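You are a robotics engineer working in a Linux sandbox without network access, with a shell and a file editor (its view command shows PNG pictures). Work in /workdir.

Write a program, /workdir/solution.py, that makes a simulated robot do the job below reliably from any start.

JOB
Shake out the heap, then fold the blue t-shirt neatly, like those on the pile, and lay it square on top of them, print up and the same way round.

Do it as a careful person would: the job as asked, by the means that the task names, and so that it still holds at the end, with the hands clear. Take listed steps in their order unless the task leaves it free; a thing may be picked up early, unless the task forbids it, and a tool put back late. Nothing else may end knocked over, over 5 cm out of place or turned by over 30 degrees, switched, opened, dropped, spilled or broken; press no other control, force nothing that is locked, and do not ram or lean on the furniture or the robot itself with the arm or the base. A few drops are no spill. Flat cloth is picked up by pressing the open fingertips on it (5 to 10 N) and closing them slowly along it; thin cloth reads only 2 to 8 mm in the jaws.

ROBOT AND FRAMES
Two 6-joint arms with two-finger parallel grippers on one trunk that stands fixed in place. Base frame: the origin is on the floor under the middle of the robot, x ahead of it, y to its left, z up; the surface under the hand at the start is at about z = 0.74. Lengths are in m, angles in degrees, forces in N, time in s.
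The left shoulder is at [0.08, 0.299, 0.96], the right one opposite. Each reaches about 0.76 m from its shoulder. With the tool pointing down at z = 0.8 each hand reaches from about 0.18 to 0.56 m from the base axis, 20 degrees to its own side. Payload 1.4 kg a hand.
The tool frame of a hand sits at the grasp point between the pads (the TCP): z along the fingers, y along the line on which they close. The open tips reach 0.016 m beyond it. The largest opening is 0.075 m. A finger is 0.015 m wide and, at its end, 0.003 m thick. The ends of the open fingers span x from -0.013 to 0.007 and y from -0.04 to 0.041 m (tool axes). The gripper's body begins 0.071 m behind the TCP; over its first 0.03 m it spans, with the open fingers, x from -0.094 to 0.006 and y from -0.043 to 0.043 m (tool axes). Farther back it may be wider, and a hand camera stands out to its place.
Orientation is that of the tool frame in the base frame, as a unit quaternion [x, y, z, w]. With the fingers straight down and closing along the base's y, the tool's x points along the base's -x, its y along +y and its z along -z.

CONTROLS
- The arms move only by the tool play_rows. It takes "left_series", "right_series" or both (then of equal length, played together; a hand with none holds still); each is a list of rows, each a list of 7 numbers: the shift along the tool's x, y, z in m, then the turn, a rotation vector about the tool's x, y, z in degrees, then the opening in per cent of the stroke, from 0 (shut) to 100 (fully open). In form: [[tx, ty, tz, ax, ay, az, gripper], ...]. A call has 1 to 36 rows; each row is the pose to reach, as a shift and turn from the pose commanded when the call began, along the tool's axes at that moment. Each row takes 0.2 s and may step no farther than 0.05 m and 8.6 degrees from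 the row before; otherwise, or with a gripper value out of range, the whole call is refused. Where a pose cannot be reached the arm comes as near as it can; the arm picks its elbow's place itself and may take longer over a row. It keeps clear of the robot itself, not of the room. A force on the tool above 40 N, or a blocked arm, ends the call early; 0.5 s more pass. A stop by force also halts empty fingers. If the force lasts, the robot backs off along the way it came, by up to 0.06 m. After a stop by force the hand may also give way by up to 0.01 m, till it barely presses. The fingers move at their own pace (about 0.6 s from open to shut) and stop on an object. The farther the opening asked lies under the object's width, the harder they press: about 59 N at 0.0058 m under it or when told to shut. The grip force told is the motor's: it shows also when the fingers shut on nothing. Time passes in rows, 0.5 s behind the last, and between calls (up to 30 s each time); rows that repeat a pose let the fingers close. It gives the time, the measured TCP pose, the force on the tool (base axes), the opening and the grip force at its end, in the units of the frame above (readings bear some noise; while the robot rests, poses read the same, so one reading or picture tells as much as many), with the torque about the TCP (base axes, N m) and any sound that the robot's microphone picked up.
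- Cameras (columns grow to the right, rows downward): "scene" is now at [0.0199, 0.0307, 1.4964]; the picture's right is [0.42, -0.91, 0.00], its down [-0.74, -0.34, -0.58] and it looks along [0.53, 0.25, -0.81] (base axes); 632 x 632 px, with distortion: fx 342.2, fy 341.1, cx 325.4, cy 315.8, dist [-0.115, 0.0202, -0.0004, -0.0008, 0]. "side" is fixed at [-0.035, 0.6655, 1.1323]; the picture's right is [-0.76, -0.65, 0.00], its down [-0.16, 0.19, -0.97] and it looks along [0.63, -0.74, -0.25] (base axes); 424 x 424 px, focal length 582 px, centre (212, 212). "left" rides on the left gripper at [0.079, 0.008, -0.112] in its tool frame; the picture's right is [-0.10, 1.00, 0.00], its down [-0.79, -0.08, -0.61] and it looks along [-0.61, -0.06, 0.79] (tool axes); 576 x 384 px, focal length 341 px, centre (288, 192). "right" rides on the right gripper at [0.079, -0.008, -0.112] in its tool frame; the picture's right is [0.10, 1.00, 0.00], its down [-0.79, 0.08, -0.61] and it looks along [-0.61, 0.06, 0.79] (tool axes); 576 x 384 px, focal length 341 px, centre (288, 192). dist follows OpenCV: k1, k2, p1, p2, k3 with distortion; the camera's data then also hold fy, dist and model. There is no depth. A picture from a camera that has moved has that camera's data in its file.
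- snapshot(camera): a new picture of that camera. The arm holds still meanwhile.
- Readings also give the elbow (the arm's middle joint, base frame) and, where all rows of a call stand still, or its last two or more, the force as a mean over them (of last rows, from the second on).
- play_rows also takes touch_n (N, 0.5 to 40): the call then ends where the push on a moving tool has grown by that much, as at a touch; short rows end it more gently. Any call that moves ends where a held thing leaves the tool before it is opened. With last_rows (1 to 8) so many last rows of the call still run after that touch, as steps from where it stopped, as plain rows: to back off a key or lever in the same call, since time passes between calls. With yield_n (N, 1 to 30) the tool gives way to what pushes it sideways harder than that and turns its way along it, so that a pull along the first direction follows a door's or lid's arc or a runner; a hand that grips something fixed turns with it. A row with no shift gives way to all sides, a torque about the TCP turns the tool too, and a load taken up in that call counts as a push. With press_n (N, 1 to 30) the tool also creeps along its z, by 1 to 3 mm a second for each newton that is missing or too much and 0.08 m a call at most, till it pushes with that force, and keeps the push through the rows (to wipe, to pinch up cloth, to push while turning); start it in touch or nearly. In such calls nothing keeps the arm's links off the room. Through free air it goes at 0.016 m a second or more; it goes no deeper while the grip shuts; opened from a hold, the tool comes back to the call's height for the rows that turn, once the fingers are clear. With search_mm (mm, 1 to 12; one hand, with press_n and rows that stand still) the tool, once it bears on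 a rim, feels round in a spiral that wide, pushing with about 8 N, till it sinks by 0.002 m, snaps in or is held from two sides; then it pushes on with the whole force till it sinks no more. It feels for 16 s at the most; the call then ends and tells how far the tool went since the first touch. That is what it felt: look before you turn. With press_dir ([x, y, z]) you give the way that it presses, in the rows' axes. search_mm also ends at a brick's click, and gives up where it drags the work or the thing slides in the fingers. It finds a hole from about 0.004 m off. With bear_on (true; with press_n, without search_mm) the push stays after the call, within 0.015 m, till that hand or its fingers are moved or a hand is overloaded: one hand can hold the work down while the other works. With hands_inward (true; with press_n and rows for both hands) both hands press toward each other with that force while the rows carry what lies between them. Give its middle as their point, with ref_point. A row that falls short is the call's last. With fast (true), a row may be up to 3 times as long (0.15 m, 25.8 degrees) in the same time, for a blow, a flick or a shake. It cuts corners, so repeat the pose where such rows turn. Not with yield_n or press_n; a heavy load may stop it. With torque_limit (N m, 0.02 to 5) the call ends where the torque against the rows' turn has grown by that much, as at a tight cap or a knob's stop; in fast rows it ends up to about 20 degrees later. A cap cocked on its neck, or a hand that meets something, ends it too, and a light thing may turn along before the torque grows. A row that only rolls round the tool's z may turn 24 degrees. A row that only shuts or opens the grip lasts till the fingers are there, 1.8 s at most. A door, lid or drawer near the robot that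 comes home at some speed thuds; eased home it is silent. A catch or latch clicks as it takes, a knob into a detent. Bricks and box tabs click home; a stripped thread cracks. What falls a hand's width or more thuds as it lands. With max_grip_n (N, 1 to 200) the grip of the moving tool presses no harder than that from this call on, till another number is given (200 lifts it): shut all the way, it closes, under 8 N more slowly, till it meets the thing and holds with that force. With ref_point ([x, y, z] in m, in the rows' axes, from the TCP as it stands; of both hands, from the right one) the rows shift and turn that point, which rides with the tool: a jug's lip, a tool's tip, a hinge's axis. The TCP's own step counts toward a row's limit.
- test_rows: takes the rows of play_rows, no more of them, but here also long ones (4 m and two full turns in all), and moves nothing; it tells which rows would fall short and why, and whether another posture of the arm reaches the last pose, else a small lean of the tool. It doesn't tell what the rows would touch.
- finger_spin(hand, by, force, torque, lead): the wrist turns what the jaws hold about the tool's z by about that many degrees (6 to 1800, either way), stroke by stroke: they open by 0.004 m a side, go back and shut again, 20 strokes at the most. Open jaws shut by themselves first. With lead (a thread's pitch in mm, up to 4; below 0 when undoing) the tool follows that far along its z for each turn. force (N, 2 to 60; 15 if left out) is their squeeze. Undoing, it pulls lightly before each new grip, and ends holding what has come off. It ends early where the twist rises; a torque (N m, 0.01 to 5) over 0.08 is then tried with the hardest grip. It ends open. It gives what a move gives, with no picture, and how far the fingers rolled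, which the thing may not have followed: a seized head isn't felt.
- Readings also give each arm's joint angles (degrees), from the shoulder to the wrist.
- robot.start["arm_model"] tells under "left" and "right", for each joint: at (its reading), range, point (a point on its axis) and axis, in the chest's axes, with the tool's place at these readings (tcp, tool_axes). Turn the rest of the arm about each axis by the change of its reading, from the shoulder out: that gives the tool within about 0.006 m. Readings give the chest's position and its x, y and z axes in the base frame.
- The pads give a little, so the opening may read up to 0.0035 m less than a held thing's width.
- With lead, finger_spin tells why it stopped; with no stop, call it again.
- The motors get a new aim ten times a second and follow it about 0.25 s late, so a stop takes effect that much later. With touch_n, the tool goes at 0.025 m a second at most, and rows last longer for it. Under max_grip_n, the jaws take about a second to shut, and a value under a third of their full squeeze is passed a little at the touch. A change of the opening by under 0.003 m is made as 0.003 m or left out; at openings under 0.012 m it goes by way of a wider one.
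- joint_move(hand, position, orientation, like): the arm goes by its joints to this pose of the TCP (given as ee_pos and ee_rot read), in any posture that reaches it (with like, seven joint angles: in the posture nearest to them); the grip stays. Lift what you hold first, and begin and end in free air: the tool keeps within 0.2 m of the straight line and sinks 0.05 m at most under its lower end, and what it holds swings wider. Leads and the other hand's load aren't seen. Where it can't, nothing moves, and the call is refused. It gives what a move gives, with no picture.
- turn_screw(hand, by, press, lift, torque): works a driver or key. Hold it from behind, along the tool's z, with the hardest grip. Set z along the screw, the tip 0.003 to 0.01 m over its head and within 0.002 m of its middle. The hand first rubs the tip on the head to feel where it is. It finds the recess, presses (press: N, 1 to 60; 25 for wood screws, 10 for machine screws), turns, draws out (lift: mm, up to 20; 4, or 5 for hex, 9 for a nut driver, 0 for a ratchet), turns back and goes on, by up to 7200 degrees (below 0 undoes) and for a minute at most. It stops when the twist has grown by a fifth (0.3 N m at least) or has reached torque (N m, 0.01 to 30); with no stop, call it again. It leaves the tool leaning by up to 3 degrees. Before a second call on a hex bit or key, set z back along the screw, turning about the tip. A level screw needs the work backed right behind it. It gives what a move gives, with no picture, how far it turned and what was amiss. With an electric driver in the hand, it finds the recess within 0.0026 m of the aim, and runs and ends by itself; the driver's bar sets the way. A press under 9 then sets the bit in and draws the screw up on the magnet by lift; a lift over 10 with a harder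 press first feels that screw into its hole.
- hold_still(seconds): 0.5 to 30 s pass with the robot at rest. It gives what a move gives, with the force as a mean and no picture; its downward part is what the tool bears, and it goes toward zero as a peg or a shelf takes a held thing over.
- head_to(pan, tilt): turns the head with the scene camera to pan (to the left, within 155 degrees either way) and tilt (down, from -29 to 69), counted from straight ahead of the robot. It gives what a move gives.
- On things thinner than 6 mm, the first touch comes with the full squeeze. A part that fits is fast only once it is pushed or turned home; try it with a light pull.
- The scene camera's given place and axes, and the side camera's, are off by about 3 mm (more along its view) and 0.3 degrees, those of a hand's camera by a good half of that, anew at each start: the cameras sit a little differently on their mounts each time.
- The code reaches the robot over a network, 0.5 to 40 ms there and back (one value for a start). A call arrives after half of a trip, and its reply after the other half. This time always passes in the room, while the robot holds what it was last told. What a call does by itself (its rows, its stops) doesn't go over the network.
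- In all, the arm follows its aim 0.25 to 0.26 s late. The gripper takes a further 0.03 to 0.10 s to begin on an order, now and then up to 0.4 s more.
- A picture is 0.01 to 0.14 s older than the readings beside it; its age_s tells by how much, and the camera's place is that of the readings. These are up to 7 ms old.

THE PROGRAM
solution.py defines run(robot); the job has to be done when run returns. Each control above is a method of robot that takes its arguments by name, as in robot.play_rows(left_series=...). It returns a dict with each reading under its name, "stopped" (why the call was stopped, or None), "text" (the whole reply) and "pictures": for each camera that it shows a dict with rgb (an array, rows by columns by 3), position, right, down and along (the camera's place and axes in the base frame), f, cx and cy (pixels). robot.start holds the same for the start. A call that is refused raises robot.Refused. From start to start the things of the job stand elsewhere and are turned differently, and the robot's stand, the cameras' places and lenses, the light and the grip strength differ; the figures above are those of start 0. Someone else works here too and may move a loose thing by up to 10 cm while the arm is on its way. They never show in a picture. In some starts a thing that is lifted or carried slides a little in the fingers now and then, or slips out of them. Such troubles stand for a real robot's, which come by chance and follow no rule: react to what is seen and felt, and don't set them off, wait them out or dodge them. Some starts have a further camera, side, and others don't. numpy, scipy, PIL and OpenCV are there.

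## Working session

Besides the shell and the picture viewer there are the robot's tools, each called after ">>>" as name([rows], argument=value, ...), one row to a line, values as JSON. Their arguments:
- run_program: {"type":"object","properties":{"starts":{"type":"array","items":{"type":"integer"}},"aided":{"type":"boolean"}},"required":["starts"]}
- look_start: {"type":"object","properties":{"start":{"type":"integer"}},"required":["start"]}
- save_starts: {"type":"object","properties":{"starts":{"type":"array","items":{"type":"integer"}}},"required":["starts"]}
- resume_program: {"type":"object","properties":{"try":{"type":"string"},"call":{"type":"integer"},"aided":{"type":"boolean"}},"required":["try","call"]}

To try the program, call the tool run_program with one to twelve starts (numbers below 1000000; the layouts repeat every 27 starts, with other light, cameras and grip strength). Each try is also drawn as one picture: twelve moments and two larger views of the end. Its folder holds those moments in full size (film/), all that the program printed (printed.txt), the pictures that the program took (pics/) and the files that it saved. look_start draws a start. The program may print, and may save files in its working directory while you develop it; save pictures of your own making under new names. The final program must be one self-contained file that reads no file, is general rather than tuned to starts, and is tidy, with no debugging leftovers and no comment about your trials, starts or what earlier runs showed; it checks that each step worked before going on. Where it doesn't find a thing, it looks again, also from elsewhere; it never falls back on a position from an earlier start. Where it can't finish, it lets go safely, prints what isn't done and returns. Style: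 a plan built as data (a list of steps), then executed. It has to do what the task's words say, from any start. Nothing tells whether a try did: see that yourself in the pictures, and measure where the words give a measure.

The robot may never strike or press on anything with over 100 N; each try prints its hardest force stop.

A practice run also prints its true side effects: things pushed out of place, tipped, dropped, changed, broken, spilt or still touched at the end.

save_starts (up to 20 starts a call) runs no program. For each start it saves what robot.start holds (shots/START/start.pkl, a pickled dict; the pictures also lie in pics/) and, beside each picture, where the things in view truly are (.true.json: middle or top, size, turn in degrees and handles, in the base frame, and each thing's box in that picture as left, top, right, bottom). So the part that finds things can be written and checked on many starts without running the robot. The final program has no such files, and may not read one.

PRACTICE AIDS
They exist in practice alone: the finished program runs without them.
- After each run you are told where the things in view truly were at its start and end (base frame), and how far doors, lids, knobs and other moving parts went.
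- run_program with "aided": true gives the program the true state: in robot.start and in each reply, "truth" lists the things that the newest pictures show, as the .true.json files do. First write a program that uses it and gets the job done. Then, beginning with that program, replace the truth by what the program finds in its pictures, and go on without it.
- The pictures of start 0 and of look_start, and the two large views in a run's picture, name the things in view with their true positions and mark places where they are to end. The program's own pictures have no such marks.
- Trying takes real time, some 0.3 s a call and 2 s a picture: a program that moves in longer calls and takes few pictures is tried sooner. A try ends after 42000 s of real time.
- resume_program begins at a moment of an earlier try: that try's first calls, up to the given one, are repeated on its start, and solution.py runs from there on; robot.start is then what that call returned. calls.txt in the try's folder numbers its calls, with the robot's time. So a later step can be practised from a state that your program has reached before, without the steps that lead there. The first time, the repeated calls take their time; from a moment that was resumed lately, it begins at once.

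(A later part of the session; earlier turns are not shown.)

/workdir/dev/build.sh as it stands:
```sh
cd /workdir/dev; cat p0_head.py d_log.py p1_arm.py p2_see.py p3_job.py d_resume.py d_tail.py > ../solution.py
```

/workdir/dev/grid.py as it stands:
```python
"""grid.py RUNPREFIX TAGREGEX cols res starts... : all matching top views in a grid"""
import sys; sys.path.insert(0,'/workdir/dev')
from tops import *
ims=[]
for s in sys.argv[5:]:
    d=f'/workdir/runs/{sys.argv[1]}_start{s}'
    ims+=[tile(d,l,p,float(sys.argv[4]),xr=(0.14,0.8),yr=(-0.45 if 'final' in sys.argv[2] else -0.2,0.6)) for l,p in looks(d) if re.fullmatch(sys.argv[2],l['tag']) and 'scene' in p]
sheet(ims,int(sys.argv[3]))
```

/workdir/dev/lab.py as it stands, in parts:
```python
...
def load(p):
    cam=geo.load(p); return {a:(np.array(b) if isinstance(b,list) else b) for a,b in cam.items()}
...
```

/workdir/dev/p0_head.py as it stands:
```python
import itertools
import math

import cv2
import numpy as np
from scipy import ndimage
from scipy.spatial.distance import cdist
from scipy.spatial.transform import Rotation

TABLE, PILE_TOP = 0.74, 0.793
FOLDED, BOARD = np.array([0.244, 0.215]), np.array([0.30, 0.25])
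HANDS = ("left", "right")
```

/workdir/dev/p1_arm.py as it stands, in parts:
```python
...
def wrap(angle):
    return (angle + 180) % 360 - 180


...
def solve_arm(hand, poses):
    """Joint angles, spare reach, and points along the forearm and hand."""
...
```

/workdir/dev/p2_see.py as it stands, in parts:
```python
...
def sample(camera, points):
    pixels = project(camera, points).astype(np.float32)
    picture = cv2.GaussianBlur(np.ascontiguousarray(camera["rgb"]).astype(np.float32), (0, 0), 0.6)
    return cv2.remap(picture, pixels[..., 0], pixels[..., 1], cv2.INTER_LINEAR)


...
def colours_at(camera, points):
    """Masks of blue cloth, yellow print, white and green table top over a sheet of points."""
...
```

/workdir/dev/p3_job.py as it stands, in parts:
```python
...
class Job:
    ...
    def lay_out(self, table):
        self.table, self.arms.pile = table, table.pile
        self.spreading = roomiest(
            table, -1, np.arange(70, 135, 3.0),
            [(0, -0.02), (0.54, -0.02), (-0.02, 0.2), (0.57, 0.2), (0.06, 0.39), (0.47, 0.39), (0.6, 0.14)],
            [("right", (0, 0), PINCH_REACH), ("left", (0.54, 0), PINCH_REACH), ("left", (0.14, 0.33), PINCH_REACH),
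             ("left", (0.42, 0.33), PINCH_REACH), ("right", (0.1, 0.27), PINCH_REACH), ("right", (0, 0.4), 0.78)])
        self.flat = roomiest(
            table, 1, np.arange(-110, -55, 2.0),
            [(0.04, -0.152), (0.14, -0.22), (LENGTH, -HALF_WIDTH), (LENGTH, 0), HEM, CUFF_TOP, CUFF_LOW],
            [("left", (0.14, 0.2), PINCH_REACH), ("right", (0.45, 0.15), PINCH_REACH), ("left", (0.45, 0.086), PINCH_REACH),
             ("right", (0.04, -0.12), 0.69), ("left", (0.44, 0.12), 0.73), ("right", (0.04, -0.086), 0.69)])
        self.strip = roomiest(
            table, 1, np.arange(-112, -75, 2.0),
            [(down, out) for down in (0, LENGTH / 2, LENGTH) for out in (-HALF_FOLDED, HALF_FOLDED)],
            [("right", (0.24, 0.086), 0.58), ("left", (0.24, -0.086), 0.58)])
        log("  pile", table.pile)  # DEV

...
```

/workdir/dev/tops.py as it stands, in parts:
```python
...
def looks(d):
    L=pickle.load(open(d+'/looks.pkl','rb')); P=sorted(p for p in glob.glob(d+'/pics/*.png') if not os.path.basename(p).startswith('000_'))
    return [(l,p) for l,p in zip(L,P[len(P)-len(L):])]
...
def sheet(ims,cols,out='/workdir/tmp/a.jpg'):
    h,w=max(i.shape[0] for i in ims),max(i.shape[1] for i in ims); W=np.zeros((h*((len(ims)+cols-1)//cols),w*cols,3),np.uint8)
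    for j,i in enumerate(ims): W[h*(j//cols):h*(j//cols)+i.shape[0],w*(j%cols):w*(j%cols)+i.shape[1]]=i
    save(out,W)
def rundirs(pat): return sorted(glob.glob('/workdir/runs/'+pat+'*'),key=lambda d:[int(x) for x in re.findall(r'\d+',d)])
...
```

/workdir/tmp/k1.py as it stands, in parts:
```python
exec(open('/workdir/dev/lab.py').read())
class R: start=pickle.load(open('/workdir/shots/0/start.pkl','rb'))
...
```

```bash
cd /workdir && sed -i 's/\[("right", (0.24, 0.086), 0.58), ("left", (0.24, -0.086), 0.58)\]/[("right", (0.24, 0.086), 0.63), ("left", (0.24, -0.086), 0.58)]/' dev/p3_job.py && sh dev/build.sh && python3 dev/mock2.py 0 4 all && sed -n 30,36p runs/011_start3/calls.txt | cut -c1-150; ls runs/011_start3/pics | head -5
```

```text
2 survey ok 2s cpu0.4 d0 a6 g35 | 2 shake ok 12s cpu0.2 d0 a3 g35 | 2 round ok 27s cpu0.2 d0 a12 g35 | 2 hem1 ok 30s cpu0.3 d24 a57 g34 | 2 turn ok 16s cpu0.4 d0 a24 g35 | 2 sides ok 13s cpu0.1 d0 a0 g35 | 2 pile ok 24s cpu0.5 d12 a52 g35 | strip [0.41 0.34] -94.0 pile [ 0.43 -0.33] -22.815671156488502
3 survey ok 2s cpu0.4 d0 a0 g35 | 3 shake ok 12s cpu0.2 d0 a3 g35 | 3 round ok 27s cpu0.2 d0 a18 g35 | 3 hem1 ok 31s cpu0.5 d30 a53 g35 | 3 turn ok 15s cpu0.4 d0 a27 g35 | 3 sides ok 13s cpu0.2 d0 a0 g35 | 3 pile ok 22s cpu0.4 d0 a57 g34 | strip [0.4  0.37] -90.0 pile [ 0.49 -0.27] 12.0306503988792
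5 survey ok 2s cpu0.4 d0 a6 g35 | 5 shake ok 12s cpu0.2 d0 a3 g35 | 5 round ok 27s cpu0.3 d0 a12 g35 | 5 hem1 ok 31s cpu0.4 d18 a49 g35 | 5 turn ok 16s cpu0.5 d0 a24 g35 | 5 sides ok 13s cpu0.2 d0 a0 g35 | 5 pile ok 23s cpu0.4 d0 a58 g35 | strip [0.4  0.38] -94.0 pile [ 0.4  -0.28] -0.3589796305149813
6 survey ok 2s cpu0.4 d0 a9 g35 | 6 shake ok 12s cpu0.3 d0 a3 g35 | 6 round ok 27s cpu0.3 d0 a12 g35 | 6 hem1 ok 30s cpu0.5 d24 a62 g34 | 6 turn ok 16s cpu0.5 d0 a24 g35 | 6 sides ok 13s cpu0.2 d0 a0 g35 | 6 pile ok 24s cpu0.6 d6 a52 g34 | strip [0.42 0.34] -96.0 pile [ 0.44 -0.33] -18.8152612094442
30 56.7 s play_rows
31 58.7 s play_rows
32 58.8 s snapshot
33 61.0 s play_rows
34 67.8 s play_rows
35 70.3 s play_rows
36 72.3 s play_rows
000_left.json
000_left.png
000_right.json
000_right.png
000_scene.json
```

>>> resume_program(try="011_start3", call=32, aided=true)

```text
start 3: the program ran to its end; ended at 140 s after 46 calls; force stops 0; side effects: none; picture: runs/015_start3/film.png
truly, at the start (base frame, m): blue t-shirt middle [0.498, 0.26, 0.777], its own corners (two of the hem, then the upper outer ends) [[0.43, 0.248, 0.742], [0.475, 0.278, 0.742], [0.609, 0.27, 0.741], [0.484, 0.197, 0.745]], the middle of its top edge [0.532, 0.253, 0.797], 16% lying open; folded blue t-shirt middle [0.489, -0.269, 0.783], turned -79.0 degrees; folded blue t-shirt middle [0.482, -0.264, 0.762], turned -81.0 degrees; shirt board middle [0.478, -0.269, 0.746], turned -80.0 degrees
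truly, at the end (base frame, m): blue t-shirt middle [0.405, 0.166, 0.764], its own corners (two of the hem, then the upper outer ends) [[0.397, 0.131, 0.786], [0.41, -0.001, 0.743], [0.442, 0.187, 0.741], [0.369, 0.186, 0.768]], the middle of its top edge [0.481, 0.219, 0.78], 19% lying open
Not done: fold it in half and lay it on the pile (row 34 steps farther than a row can; nothing moved).
```

```bash
cd /workdir && cut -c1-210 runs/015_start3/log.txt | grep -v "grips" | head -110; python3 dev/grid.py 015 '.*' 4 0.002 3
```

```text
STEP find the table and the pile t 58.8
  #1 joint_move 59.5
  #2 joint_move 60.3
  #4 LOOK survey {'centre': [0.446, 0.175, 0.749], 'top_z': 0.789, 'own_corners': [[0.677, 0.348, 0.742], [0.662, 0.028, 0.753], [0.365, -0.027, 0.769], [0.349, 0.405, 0.75]], 'lies_open': 0.73, 'neck': [0.344,
  station 0.31600000000000006 -0.06399999999999983 88.0 [0.045 0.064 0.046 0.077 0.137 0.117 0.04  0.327 0.076 0.349 0.095 0.039 0.411 0.073 0.42  0.053 0.349 0.088 0.476]
  station 0.4680000000000002 0.3440000000000005 -86.0 [0.068 0.007 0.035 0.014 0.069 0.101 0.157 0.052 0.437 0.051 0.409 0.016 0.345 0.027 0.111 0.051 0.378 0.009 0.145]
  station 0.41200000000000014 0.36800000000000055 -92.0 [0.055 0.209 0.049 0.261 0.039 0.034 0.026 0.25  0.272 0.078]
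  pile (array([ 0.483, -0.275]), 10.800671042543271)
STEP spread the shirt t 60.3
  #5 LOOK laid {'centre': [0.446, 0.175, 0.749], 'top_z': 0.789, 'own_corners': [[0.677, 0.348, 0.742], [0.662, 0.028, 0.753], [0.365, -0.027, 0.769], [0.349, 0.405, 0.75]], 'lies_open': 0.73, 'neck': [0.344, 0
  body misfit 0.0027 area 0.132 [0.669 0.173] -0.07500000000000001 face up False
STEP lay it flat t 60.3
  body misfit 0.0027 area 0.132 [0.669 0.173] -0.07500000000000001 face up False
  #6 t=64.4 real=326 rows=8
      l [0.641 0.324 0.85 ] y2 t26 b0 err=[ 2 -2  1] F=[-12  -1  -2] w=37.6
      r [0.634 0.021 0.85 ] y29 t44 b0 err=[ 4 -7  6] F=[-11  -6  -1] w=37.6
  #7 t=67.4 real=343 rows=7
      l [0.641 0.324 0.718] y2 t23 b0 err=[10 -3 29] F=[-12  -1   6] w=2.9
      r [0.634 0.021 0.713] y29 t41 b0 err=[16  6 39] F=[-5 -3  6] w=2.3
  #8 t=70.8 real=370 rows=14
      l [0.638 0.015 1.28 ] y-29 t95 b0 err=[-3 11 -8] F=[-4  2 -1] w=2.9
      r [ 0.345 -0.005  1.28 ] y69 t83 b0 err=[ 12  -6 -14] F=[3 2 5] w=2.3
  #9 t=72.4 real=383 rows=5
      l [0.638 0.015 1.28 ] y-29 t95 b0 err=[-10   8  17] F=[-6  2 -4] w=2.9
      r [ 0.345 -0.005  1.28 ] y69 t83 b0 err=[ 2 -5  6] F=[-2 -1 -4] w=2.3
  #10 t=75.7 real=409 rows=12 gap=0.035
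      l [ 0.626 -0.083  0.752] y-41 t47 b0 err=[ 8 -2 13] F=[-10   7   1] w=2.9
      r [ 0.353 -0.117  0.752] y-56 t8 b0 err=[ 5 -4  8] F=[1 1 2] w=2.1
  #11 t=77.3 real=421 rows=4
      l [ 0.626 -0.083  0.812] y-41 t50 b0 err=[ -5   8 -28] F=[12 -7 -2] w=37.8
      r [ 0.353 -0.117  0.812] y-56 t8 b0 err=[ 6  1 -6] F=[ 0 -1 -2] w=37.0
  #12 t=79.6 real=425 rows=9
      l [0.17  0.55  0.965] y60 t5 b0 err=[ 8  8 -4] F=[-3 -1 -3] w=37.8
      r [ 0.17  -0.55   0.965] y-60 t5 b0 err=[-1 -1 -6] F=[-1  3 -3] w=37.0
  #13 LOOK flat {'centre': [0.491, 0.102, 0.745], 'top_z': 0.769, 'own_corners': [[0.68, -0.107, 0.742], [0.368, -0.146, 0.751], [0.271, 0.167, 0.741], [0.634, 0.253, 0.741]], 'lies_open': 0.88, 'neck': [0.476,
  flat misfit 0.0071 area 0.158 [0.461 0.326] -83.825 False
STEP turn its print up t 79.6
  #14 t=82.0 real=428 rows=7
      l [0.651 0.206 0.85 ] y-9 t32 b0 err=[8 1 6] F=[-5  0 -1] w=37.8
      r [ 0.64  -0.102  0.85 ] y7 t35 b0 err=[ 8 -5 11] F=[-4 -1 -2] w=37.0
  #15 t=84.8 real=446 rows=7
      l [0.651 0.206 0.717] y-9 t26 b0 err=[14 -4 32] F=[-13   2   6] w=5.3
      r [ 0.64  -0.102  0.716] y7 t29 b0 err=[19  7 33] F=[-12  -4   5] w=3.2
  #16 t=86.9 real=468 rows=8
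      l [0.558 0.205 1.259] y-11 t70 b0 err=[ 3  0 -4] F=[ 0  0 -2] w=5.3
      r [ 0.578 -0.089  1.223] y22 t70 b0 err=[14 -4 -7] F=[0 0 0] w=3.2
  #17 t=88.6 real=482 rows=5
      l [0.558 0.205 1.259] y-11 t70 b0 err=[-6 -3 22] F=[-5  2 -4] w=5.3
      r [ 0.578 -0.089  1.223] y22 t70 b0 err=[-3 -6 19] F=[-7 -2 -7] w=3.2
  #18 LOOK turning {'centre': [0.55, 0.115, 1.101], 'top_z': 1.303, 'own_corners': [[0.599, -0.101, 1.244], [0.567, -0.106, 0.948], [0.49, 0.229, 0.85], [0.571, 0.193, 1.233]], 'lies_open': 0.15, 'neck': [0.589
  #19 t=92.6 real=516 rows=17
      l [0.29  0.186 0.752] y-26 t8 b0 err=[ 4 -1  7] F=[ 1 -1  2] w=5.3
      r [ 0.347 -0.105  0.752] y34 t8 b0 err=[4 1 6] F=[0 1 2] w=3.2
  #20 t=94.2 real=532 rows=4
      l [0.29  0.186 0.812] y-26 t8 b0 err=[ 9 -5 -5] F=[ 0  2 -1] w=37.2
      r [ 0.347 -0.105  0.812] y34 t8 b0 err=[ 5  3 -7] F=[ 0  0 -2] w=37.2
  #21 t=96.1 real=539 rows=7
      l [0.17  0.55  0.965] y60 t5 b0 err=[2 5 0] F=[-2 -1 -2] w=37.2
      r [ 0.17  -0.55   0.965] y-60 t5 b0 err=[ 3 -3 -2] F=[-3  1 -3] w=37.2
  #22 LOOK flat {'centre': [0.418, 0.117, 0.747], 'top_z': 0.787, 'own_corners': [[0.373, -0.113, 0.746], [0.574, -0.108, 0.744], [0.647, 0.27, 0.743], [0.308, 0.191, 0.748]], 'lies_open': 0.69, 'neck': [0.427,
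  flat misfit 0.0095 area 0.125 [0.374 0.338] -84.125 True
STEP fold its sides under t 96.1
  #23 t=99.0 real=542 rows=10
      l [0.29  0.211 0.85 ] y-84 t5 b0 err=[-12  11   1] F=[-4  2 -1] w=37.2
      r [ 0.321 -0.124  0.85 ] y96 t5 b0 err=[-7 -8 -1] F=[-3 -2 -2] w=37.2
  #24 t=102.3 real=569 rows=7
      l [0.29  0.211 0.728] y-84 t5 b0 err=[ 6  7 14] F=[-1  1 15] w=3.6
      r [ 0.321 -0.124  0.728] y96 t5 b0 err=[ 7  3 14] F=[ 0 -2  8] w=3.4
  held at [array([ 0.111, -0.089]), array([ 0.451, -0.092])]
  #25 t=104.4 real=593 rows=8
      l [0.448 0.26  1.15 ] y-92 t5 b65 err=[ -8   4 -26] F=[-1 -1 -3] w=3.2
      r [ 0.436 -0.088  1.15 ] y88 t5 b-65 err=[ -1  -1 -17] F=[ 0 -3 -3] w=3.2
  #26 LOOK draping {'centre': [0.436, 0.133, 0.992], 'top_z': 1.165, 'own_corners': [[0.468, -0.073, 1.151], [0.429, -0.116, 0.876], [0.435, 0.224, 0.741], [0.452, 0.214, 1.119]], 'lies_open': 0.16, 'neck': [0.
  #27 LOOK draping {'centre': [0.438, 0.133, 0.993], 'top_z': 1.167, 'own_corners': [[0.469, -0.073, 1.152], [0.437, -0.116, 0.877], [0.435, 0.224, 0.741], [0.453, 0.214, 1.121]], 'lies_open': 0.15, 'neck': [0.
  #28 t=107.3 real=621 rows=9
      l [0.533 0.257 0.91 ] y-92 t5 b45 err=[-9  2 -4] F=[-7  0  0] w=3.0
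      r [ 0.521 -0.091  0.91 ] y88 t5 b-45 err=[-8 -9 -2] F=[-7 -5  0] w=3.2
  #29 LOOK draping {'centre': [0.474, 0.13, 0.81], 'top_z': 0.938, 'own_corners': [[0.549, -0.084, 0.914], [0.423, -0.112, 0.744], [0.441, 0.229, 0.741], [0.534, 0.209, 0.897]], 'lies_open': 0.4, 'neck': [0.509
  #30 LOOK draping {'centre': [0.474, 0.13, 0.811], 'top_z': 0.938, 'own_corners': [[0.549, -0.084, 0.914], [0.423, -0.112, 0.744], [0.441, 0.229, 0.741], [0.534, 0.209, 0.897]], 'lies_open': 0.4, 'neck': [0.50
  #31 t=109.5 real=644 rows=8
      l [0.318 0.265 0.752] y-92 t5 b20 err=[1 4 5] F=[1 1 3] w=3.0
      r [ 0.306 -0.084  0.752] y88 t5 b-20 err=[ 6 -4  9] F=[0 0 2] w=3.2
  #32 LOOK draping {'centre': [0.374, 0.138, 0.755], 'top_z': 0.804, 'own_corners': [[0.354, -0.084, 0.761], [0.398, -0.112, 0.743], [0.417, 0.234, 0.741], [0.336, 0.225, 0.761]], 'lies_open': 0.36, 'neck': [0.
  #33 t=111.5 real=663 rows=4
      l [0.318 0.265 0.812] y-92 t5 b20 err=[13 -1  4] F=[ 0  1 -1] w=37.0
      r [ 0.306 -0.084  0.812] y88 t5 b-20 err=[ 8  2 -2] F=[ 1 -2 -3] w=37.2
STEP fold it in half and lay it on the pile t 111.5
  #34 t=114.1 real=669 rows=10
      l [0.17  0.55  0.965] y60 t5 b0 err=[-4  6 -1] F=[-2 -3 -2] w=37.0
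      r [ 0.17  -0.55   0.965] y-60 t5 b0 err=[-5 -3 -6] F=[-3  2 -3] w=37.2
  #35 LOOK strip {'centre': [0.375, 0.137, 0.754], 'top_z': 0.805, 'own_corners': [[0.355, -0.078, 0.749], [0.398, -0.112, 0.743], [0.42, 0.232, 0.741], [0.338, 0.221, 0.76]], 'lies_open': 0.38, 'neck': [0.454,
  strip [0.379 0.092] 90.5 [0.411 0.178]
  #36 t=116.3 real=671 rows=7 gap=0.048
      l [0.308 0.056 0.85 ] y24 t22 b0 err=[-9  5  5] F=[-1  3  0] w=37.0
      r [0.442 0.048 0.85 ] y-60 t-7 b0 err=[ 9  5 -3] F=[-4 -2 -2] w=37.2
  #37 t=123.3 real=732 rows=8 gap=0.035
      l [0.308 0.056 0.728] y24 t22 b0 err=[ 10 -12  19] F=[-1  1 11] w=5.3
      r [0.442 0.048 0.722] y-36 t-1 b0 err=[ 2  6 24] F=[-6 -4  6] w=2.3
  #38 t=125.8 real=753 rows=36 gap=0.021
      l [0.309 0.055 0.921] y12 t46 b0 err=[ -1  -3 -10] F=[ 4 -4  2] w=2.5
      r [0.444 0.05  0.917] y-49 t7 b0 err=[2 2 7] F=[-9 -7 -2] w=2.1
      TEXT ['right hand out of reach, approached as far as the arm can: row 9 (row 9: joint 4 at its end (1 is at the shoulder); short by 0.002 m and 3.0 degrees)']
TROUBLE row 34 steps farther than a row can; nothing moved
  #39 t=128.0 real=769 rows=17 gap=0.013
      l [0.355 0.159 0.861] y8 t27 b-0 err=[ 0 -2  8] F=[ 4 -6  0] w=2.5
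      r [0.436 0.052 0.869] y-34 t6 b2 err=[-2 -3 -2] F=[-9 -6 -2] w=2.1
      TEXT ['right hand out of reach, approached as far as the arm can: row 7 (row 7: joint 4 at its end (1 is at the shoulder); short by 0.002 m and 7.0 degrees)']
  #40 t=129.6 real=781 rows=18 gap=0.017
      l [0.356 0.161 0.864] y5 t31 b0 err=[-1  0 -1] F=[ 0 -2 -1] w=2.5
      r [0.435 0.051 0.866] y-36 t4 b1 err=[-2 -1  0] F=[-10  -8  -2] w=2.1
```

View /workdir/tmp/a.jpg

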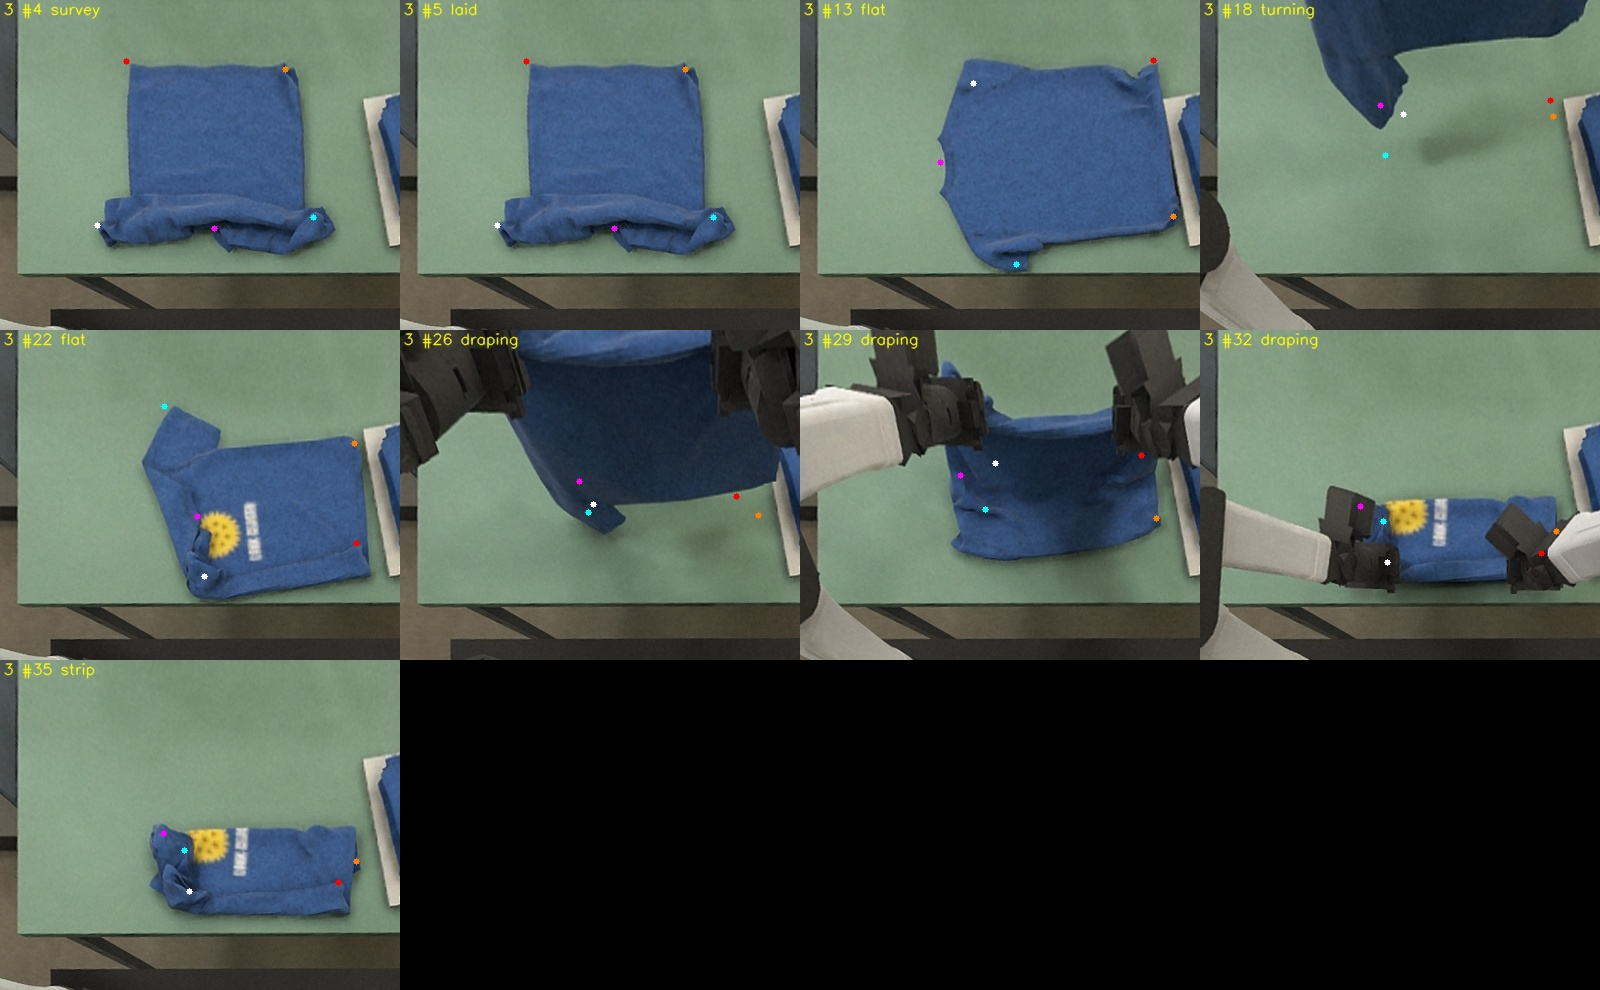

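```bash
cd /workdir && python3 - <<'E'
exec(open('dev/lab.py').read())
M=pickle.load(open('runs/015_start3/moves.pkl','rb'))
for m in M:
    if m['n'] in (24,25,31,36,37,38,39,40):
        for h in HANDS:
            r=m['r']; t=Rotation.from_quat(r[h+'_ee_rot']); yaw,bank,pitch=t.as_euler('ZXY',degrees=True)
            p=np.array([*(r[h+'_ee_pos']+t.apply([0,0,0.016])),yaw,wrap(180-pitch),bank])
            print(m['n'],h[0],p.round(2),solve_arm(h,p[None])[0][0].round(),np.array(r[h+'_joint angles']).round())
m=[m for m in M if m['n']==38][0]
for row in m['rows'][:30]: print(row['left'][:6].round(2),row['right'][:6].round(2),solve_arm('right',row['right'][None,:6])[0][0].round())
E
```

```text
24 l [  0.3    0.22   0.74 -83.38   3.03   1.77] [-26.  21. 138.  18.  88.  57.] [ 26.  21.   0. 138.  18.  88. -57.]
24 r [ 0.33 -0.12  0.74 95.34  5.25 -2.19] [ 38.  31. 121.  24.  93. -57.] [ 38.  31.   0. 121.  24.  87. -57.]
25 l [  0.44   0.26   1.12 -90.39   5.31  60.29] [-16. -23. 116.  28.  98.  82.] [ 16. -23.   0. 116.  28.  98. -82.]
25 r [  0.43  -0.09   1.13  87.69   6.45 -61.2 ] [ 49.  -1.  95.  33.  53. -62.] [ 48.  -1.   0.  95.  33. 127. -62.]
31 l [  0.32   0.27   0.76 -92.58   4.08  19.73] [-17.   8. 157.  -5.  91.  76.] [ 17.   8.   0. 157.  -5.  91. -76.]
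31 r [  0.31  -0.09   0.76  88.93   3.99 -21.  ] [ 53.  24. 131.   9.  76. -39.] [ 53.  24.   0. 131.   9. 104. -39.]
36 l [ 0.3   0.06  0.86 23.55 20.35 -0.01] [-49.  15. 112.  47. 109. -71.] [ 49.  16.   0. 112.  47. 109.  71.]
36 r [  0.45   0.05   0.85 -57.39  -6.18   4.6 ] [35. 60. 43. 72. 96. 93.] [35. 60.  0. 43. 72. 84. 93.]
37 l [ 0.32  0.04  0.75 24.57 23.75 -2.73] [-49.  31. 118.  21. 112. -73.] [ 49.  31.   0. 118.  21. 112.  73.]
37 r [  0.44   0.05   0.75 -35.66  -1.32   1.86] [37. 76. 33. 70. 92. 73.] [38. 76.  0. 32. 70. 88. 73.]
38 l [ 0.31  0.05  0.91 15.13 31.42 -0.56] [-54.   9. 108.  50. 119. -66.] [ 54.   9.   0. 108.  50. 119.  66.]
38 r [  0.45   0.05   0.92 -69.79 -10.84   2.52] [ 34.  57.  32.  86. 100. 104.] [ 34.  57.   0.  32.  86.  80. 104.]
39 l [ 0.35  0.16  0.87  9.54 28.1   1.28] [-32.   4. 124.  31. 109. -37.] [ 32.   4.   0. 124.  31. 109.  38.]
39 r [  0.43   0.05   0.87 -51.97  -2.09   0.89] [37. 64. 29. 86. 92. 89.] [37. 64.  0. 28. 86. 88. 90.]
40 l [ 0.35  0.16  0.86  4.39 31.83 -0.06] [-31.  -0. 132.  22. 108. -31.] [ 31.  -0.   0. 131.  22. 108.  32.]
40 r [  0.43   0.05   0.87 -45.43   0.12   1.79] [38. 65. 27. 86. 90. 84.] [38. 65.  0. 27. 86. 90. 84.]
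[ 0.31  0.06  0.77 24.5  22.    0.  ] [  0.44   0.05   0.76 -43.5   -2.     0.  ] [37. 73. 36. 72. 92. 80.]
[ 0.31  0.06  0.81 24.5  22.    0.  ] [  0.44   0.05   0.8  -51.5   -3.     0.  ] [36. 68. 37. 75. 93. 88.]
[ 0.31  0.06  0.85 24.5  22.    0.  ] [  0.44   0.05   0.84 -59.5   -4.     0.  ] [36. 64. 36. 80. 94. 96.]
[ 0.31  0.06  0.86 22.19 23.77  0.  ] [  0.44   0.05   0.86 -64.58  -3.77   0.  ] [ 36.  62.  36.  82.  94. 101.]
[ 0.31  0.06  0.87 21.04 24.65  0.  ] [  0.44   0.05   0.87 -64.12  -8.15   0.  ] [35. 61. 37. 81. 98. 99.]
[ 0.31  0.06  0.88 19.88 25.54  0.  ] [  0.44   0.05   0.88 -63.65 -12.54   0.  ] [ 33.  60.  37.  81. 102.  97.]
[ 0.31  0.05  0.9  17.58 27.31  0.  ] [  0.44   0.05   0.89 -68.73 -12.31   0.  ] [ 33.  57.  39.  81. 102. 102.]
[ 0.31  0.05  0.91 15.27 29.08  0.  ] [  0.44   0.05   0.91 -73.81 -12.08   0.  ] [ 34.  55.  40.  82. 102. 108.]
[ 0.31  0.05  0.92 14.35 33.27  0.  ] [  0.44   0.05   0.91 -67.71  -7.38   0.  ] [ 35.  67.  14.  97.  97. 103.]
[ 0.31  0.05  0.92 13.42 37.47  0.  ] [  0.44   0.05   0.91 -61.6   -2.69   0.  ] [37. 67. 14. 99. 93. 98.]
[ 0.31  0.05  0.92 12.5  41.67  0.  ] [  0.44   0.05   0.92 -55.5    2.     0.  ] [38. 67. 14. 99. 88. 94.]
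[ 0.31  0.05  0.92 11.58 45.86  0.  ] [  0.44   0.05   0.92 -49.4    6.69   0.  ] [ 40.  66.  14. 100.  83.  89.]
[ 0.31  0.05  0.92 10.65 50.06  0.  ] [  0.44   0.05   0.92 -43.29  11.38   0.  ] [42. 66. 14. 99. 79. 85.]
[ 0.31  0.05  0.92  9.73 54.26  0.  ] [  0.44   0.05   0.92 -37.19  16.08   0.  ] [43. 66. 14. 98. 74. 80.]
[ 0.31  0.05  0.93  8.81 58.45  0.  ] [  0.44   0.05   0.92 -31.09  20.77   0.  ] [45. 65. 14. 95. 70. 75.]
[ 0.31  0.05  0.93  7.88 62.65  0.  ] [  0.44   0.05   0.92 -24.99  25.46   0.  ] [46. 65. 14. 92. 66. 70.]
[ 0.31  0.05  0.93  6.96 66.85  0.  ] [  0.44   0.05   0.93 -18.88  30.15   0.  ] [48. 56. 32. 79. 63. 63.]
[ 0.31  0.05  0.95  4.65 71.62  0.  ] [  0.45   0.05   0.94 -11.96  30.38   0.  ] [47. 52. 35. 76. 64. 56.]
[ 0.31  0.05  0.95  4.08 66.06  0.  ] [ 0.45  0.05  0.95 -4.23 28.94  0.  ] [47. 50. 39. 72. 68. 47.]
[ 0.31  0.05  0.96  3.5  60.5   0.  ] [ 0.45  0.05  0.95  3.5  27.5   0.  ] [46. 48. 40. 71. 72. 39.]
[ 0.31  0.05  0.96  2.92 54.94  0.  ] [ 0.45  0.05  0.96 11.23 26.06  0.  ] [45. 49. 38. 71. 76. 31.]
[ 0.31  0.05  0.96  2.35 49.38  0.  ] [ 0.45  0.05  0.96 18.96 24.62  0.  ] [44. 50. 34. 73. 80. 23.]
[ 0.31  0.05  0.98  0.04 51.15  0.  ] [ 0.45  0.05  0.98 19.88 27.85  0.  ] [44. 46. 39. 69. 79. 22.]
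[ 0.31  0.05  1.   -2.27 52.92  0.  ] [ 0.45  0.05  0.99 20.81 31.08  0.  ] [45. 42. 43. 66. 78. 21.]
[ 0.31  0.05  1.01 -4.58 48.69  0.  ] [ 0.45  0.05  1.01 21.73 31.31  0.  ] [45. 45. 34. 72. 78. 20.]
[ 0.31  0.05  1.03 -6.88 47.46  0.  ] [ 0.45  0.05  1.03 22.65 34.54  0.  ] [45. 41. 38. 69. 77. 19.]
[ 0.31  0.05  1.05 -3.19 49.23  0.  ] [ 0.45  0.05  1.05 23.58 37.77  0.  ] [45. 38. 41. 66. 77. 18.]
[ 0.31  0.05  1.06 -5.5  45.    0.  ] [ 0.45  0.05  1.06 30.5  38.    0.  ] [44. 39. 34. 70. 82. 11.]
[ 0.32  0.05  1.06 -7.74 43.88  1.62] [ 0.45  0.04  1.06 24.51 37.62  3.88] [42. 37. 38. 68. 82. 17.]
[ 0.32  0.04  1.06 -9.98 42.75  3.25] [ 0.46  0.03  1.06 18.52 37.25  7.75] [41. 35. 43. 66. 83. 22.]
```

```bash
cd /workdir && cat > tmp/held.py <<'E'
exec(open('/workdir/dev/lab.py').read())
ims=[]
for d in rundirs('01[0-9]'):
    if not os.path.exists(d+'/looks.pkl'): continue
    for l,p in looks(d):
        if l['tag']!='held' or 'scene' not in p: continue
        t=[t for t in (l['truth'] or []) if t['name']=='blue t-shirt']
        if not t: continue
        c=np.array(t[0]['own_corners'])
        if min(c[2:,2])<1.08 or max(c[:2,2])>1.0 or abs(c[2,1]-c[3,1])<0.35: continue
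        cam=load(p); r=l['r']
        M=pickle.load(open(d+'/moves.pkl','rb')); r=[m for m in M if m['n']<l['n']][-1]['r']
        ends=np.array([r[h+'_ee_pos']+Rotation.from_quat(r[h+'_ee_rot']).apply([0,0,0.016]) for h in HANDS])
        u,dr=np.meshgrid(np.linspace(0,1,160),np.arange(-0.05,0.4,0.003))
        P=ends[0]+u[...,None]*(ends[1]-ends[0])-dr[...,None]*[0,0,1]
        col=colours_at(cam,P); im=np.clip(sample(cam,P)*1.3,0,255).astype(np.uint8)
        inner=(abs(u-0.5)<0.2)&(dr>0.0)&(dr<0.25)
        y=(col['yellow']&inner).sum()*9e-6*1e4; w=(col['white']&inner).sum()*9e-6*1e4
        cv2.putText(im,f"{'UP' if c[2,1]>c[3,1] else 'down'} y{y:.0f} w{w:.0f}",(3,145),0,0.45,(255,0,0),1); cv2.putText(im,d[-11:].replace('start','')+' '+str(l['n']),(3,12),0,0.4,(255,0,0),1); ims.append(im)
print(len(ims)); sheet(ims,10)
E
python3 tmp/held.py
```

```text
22
```

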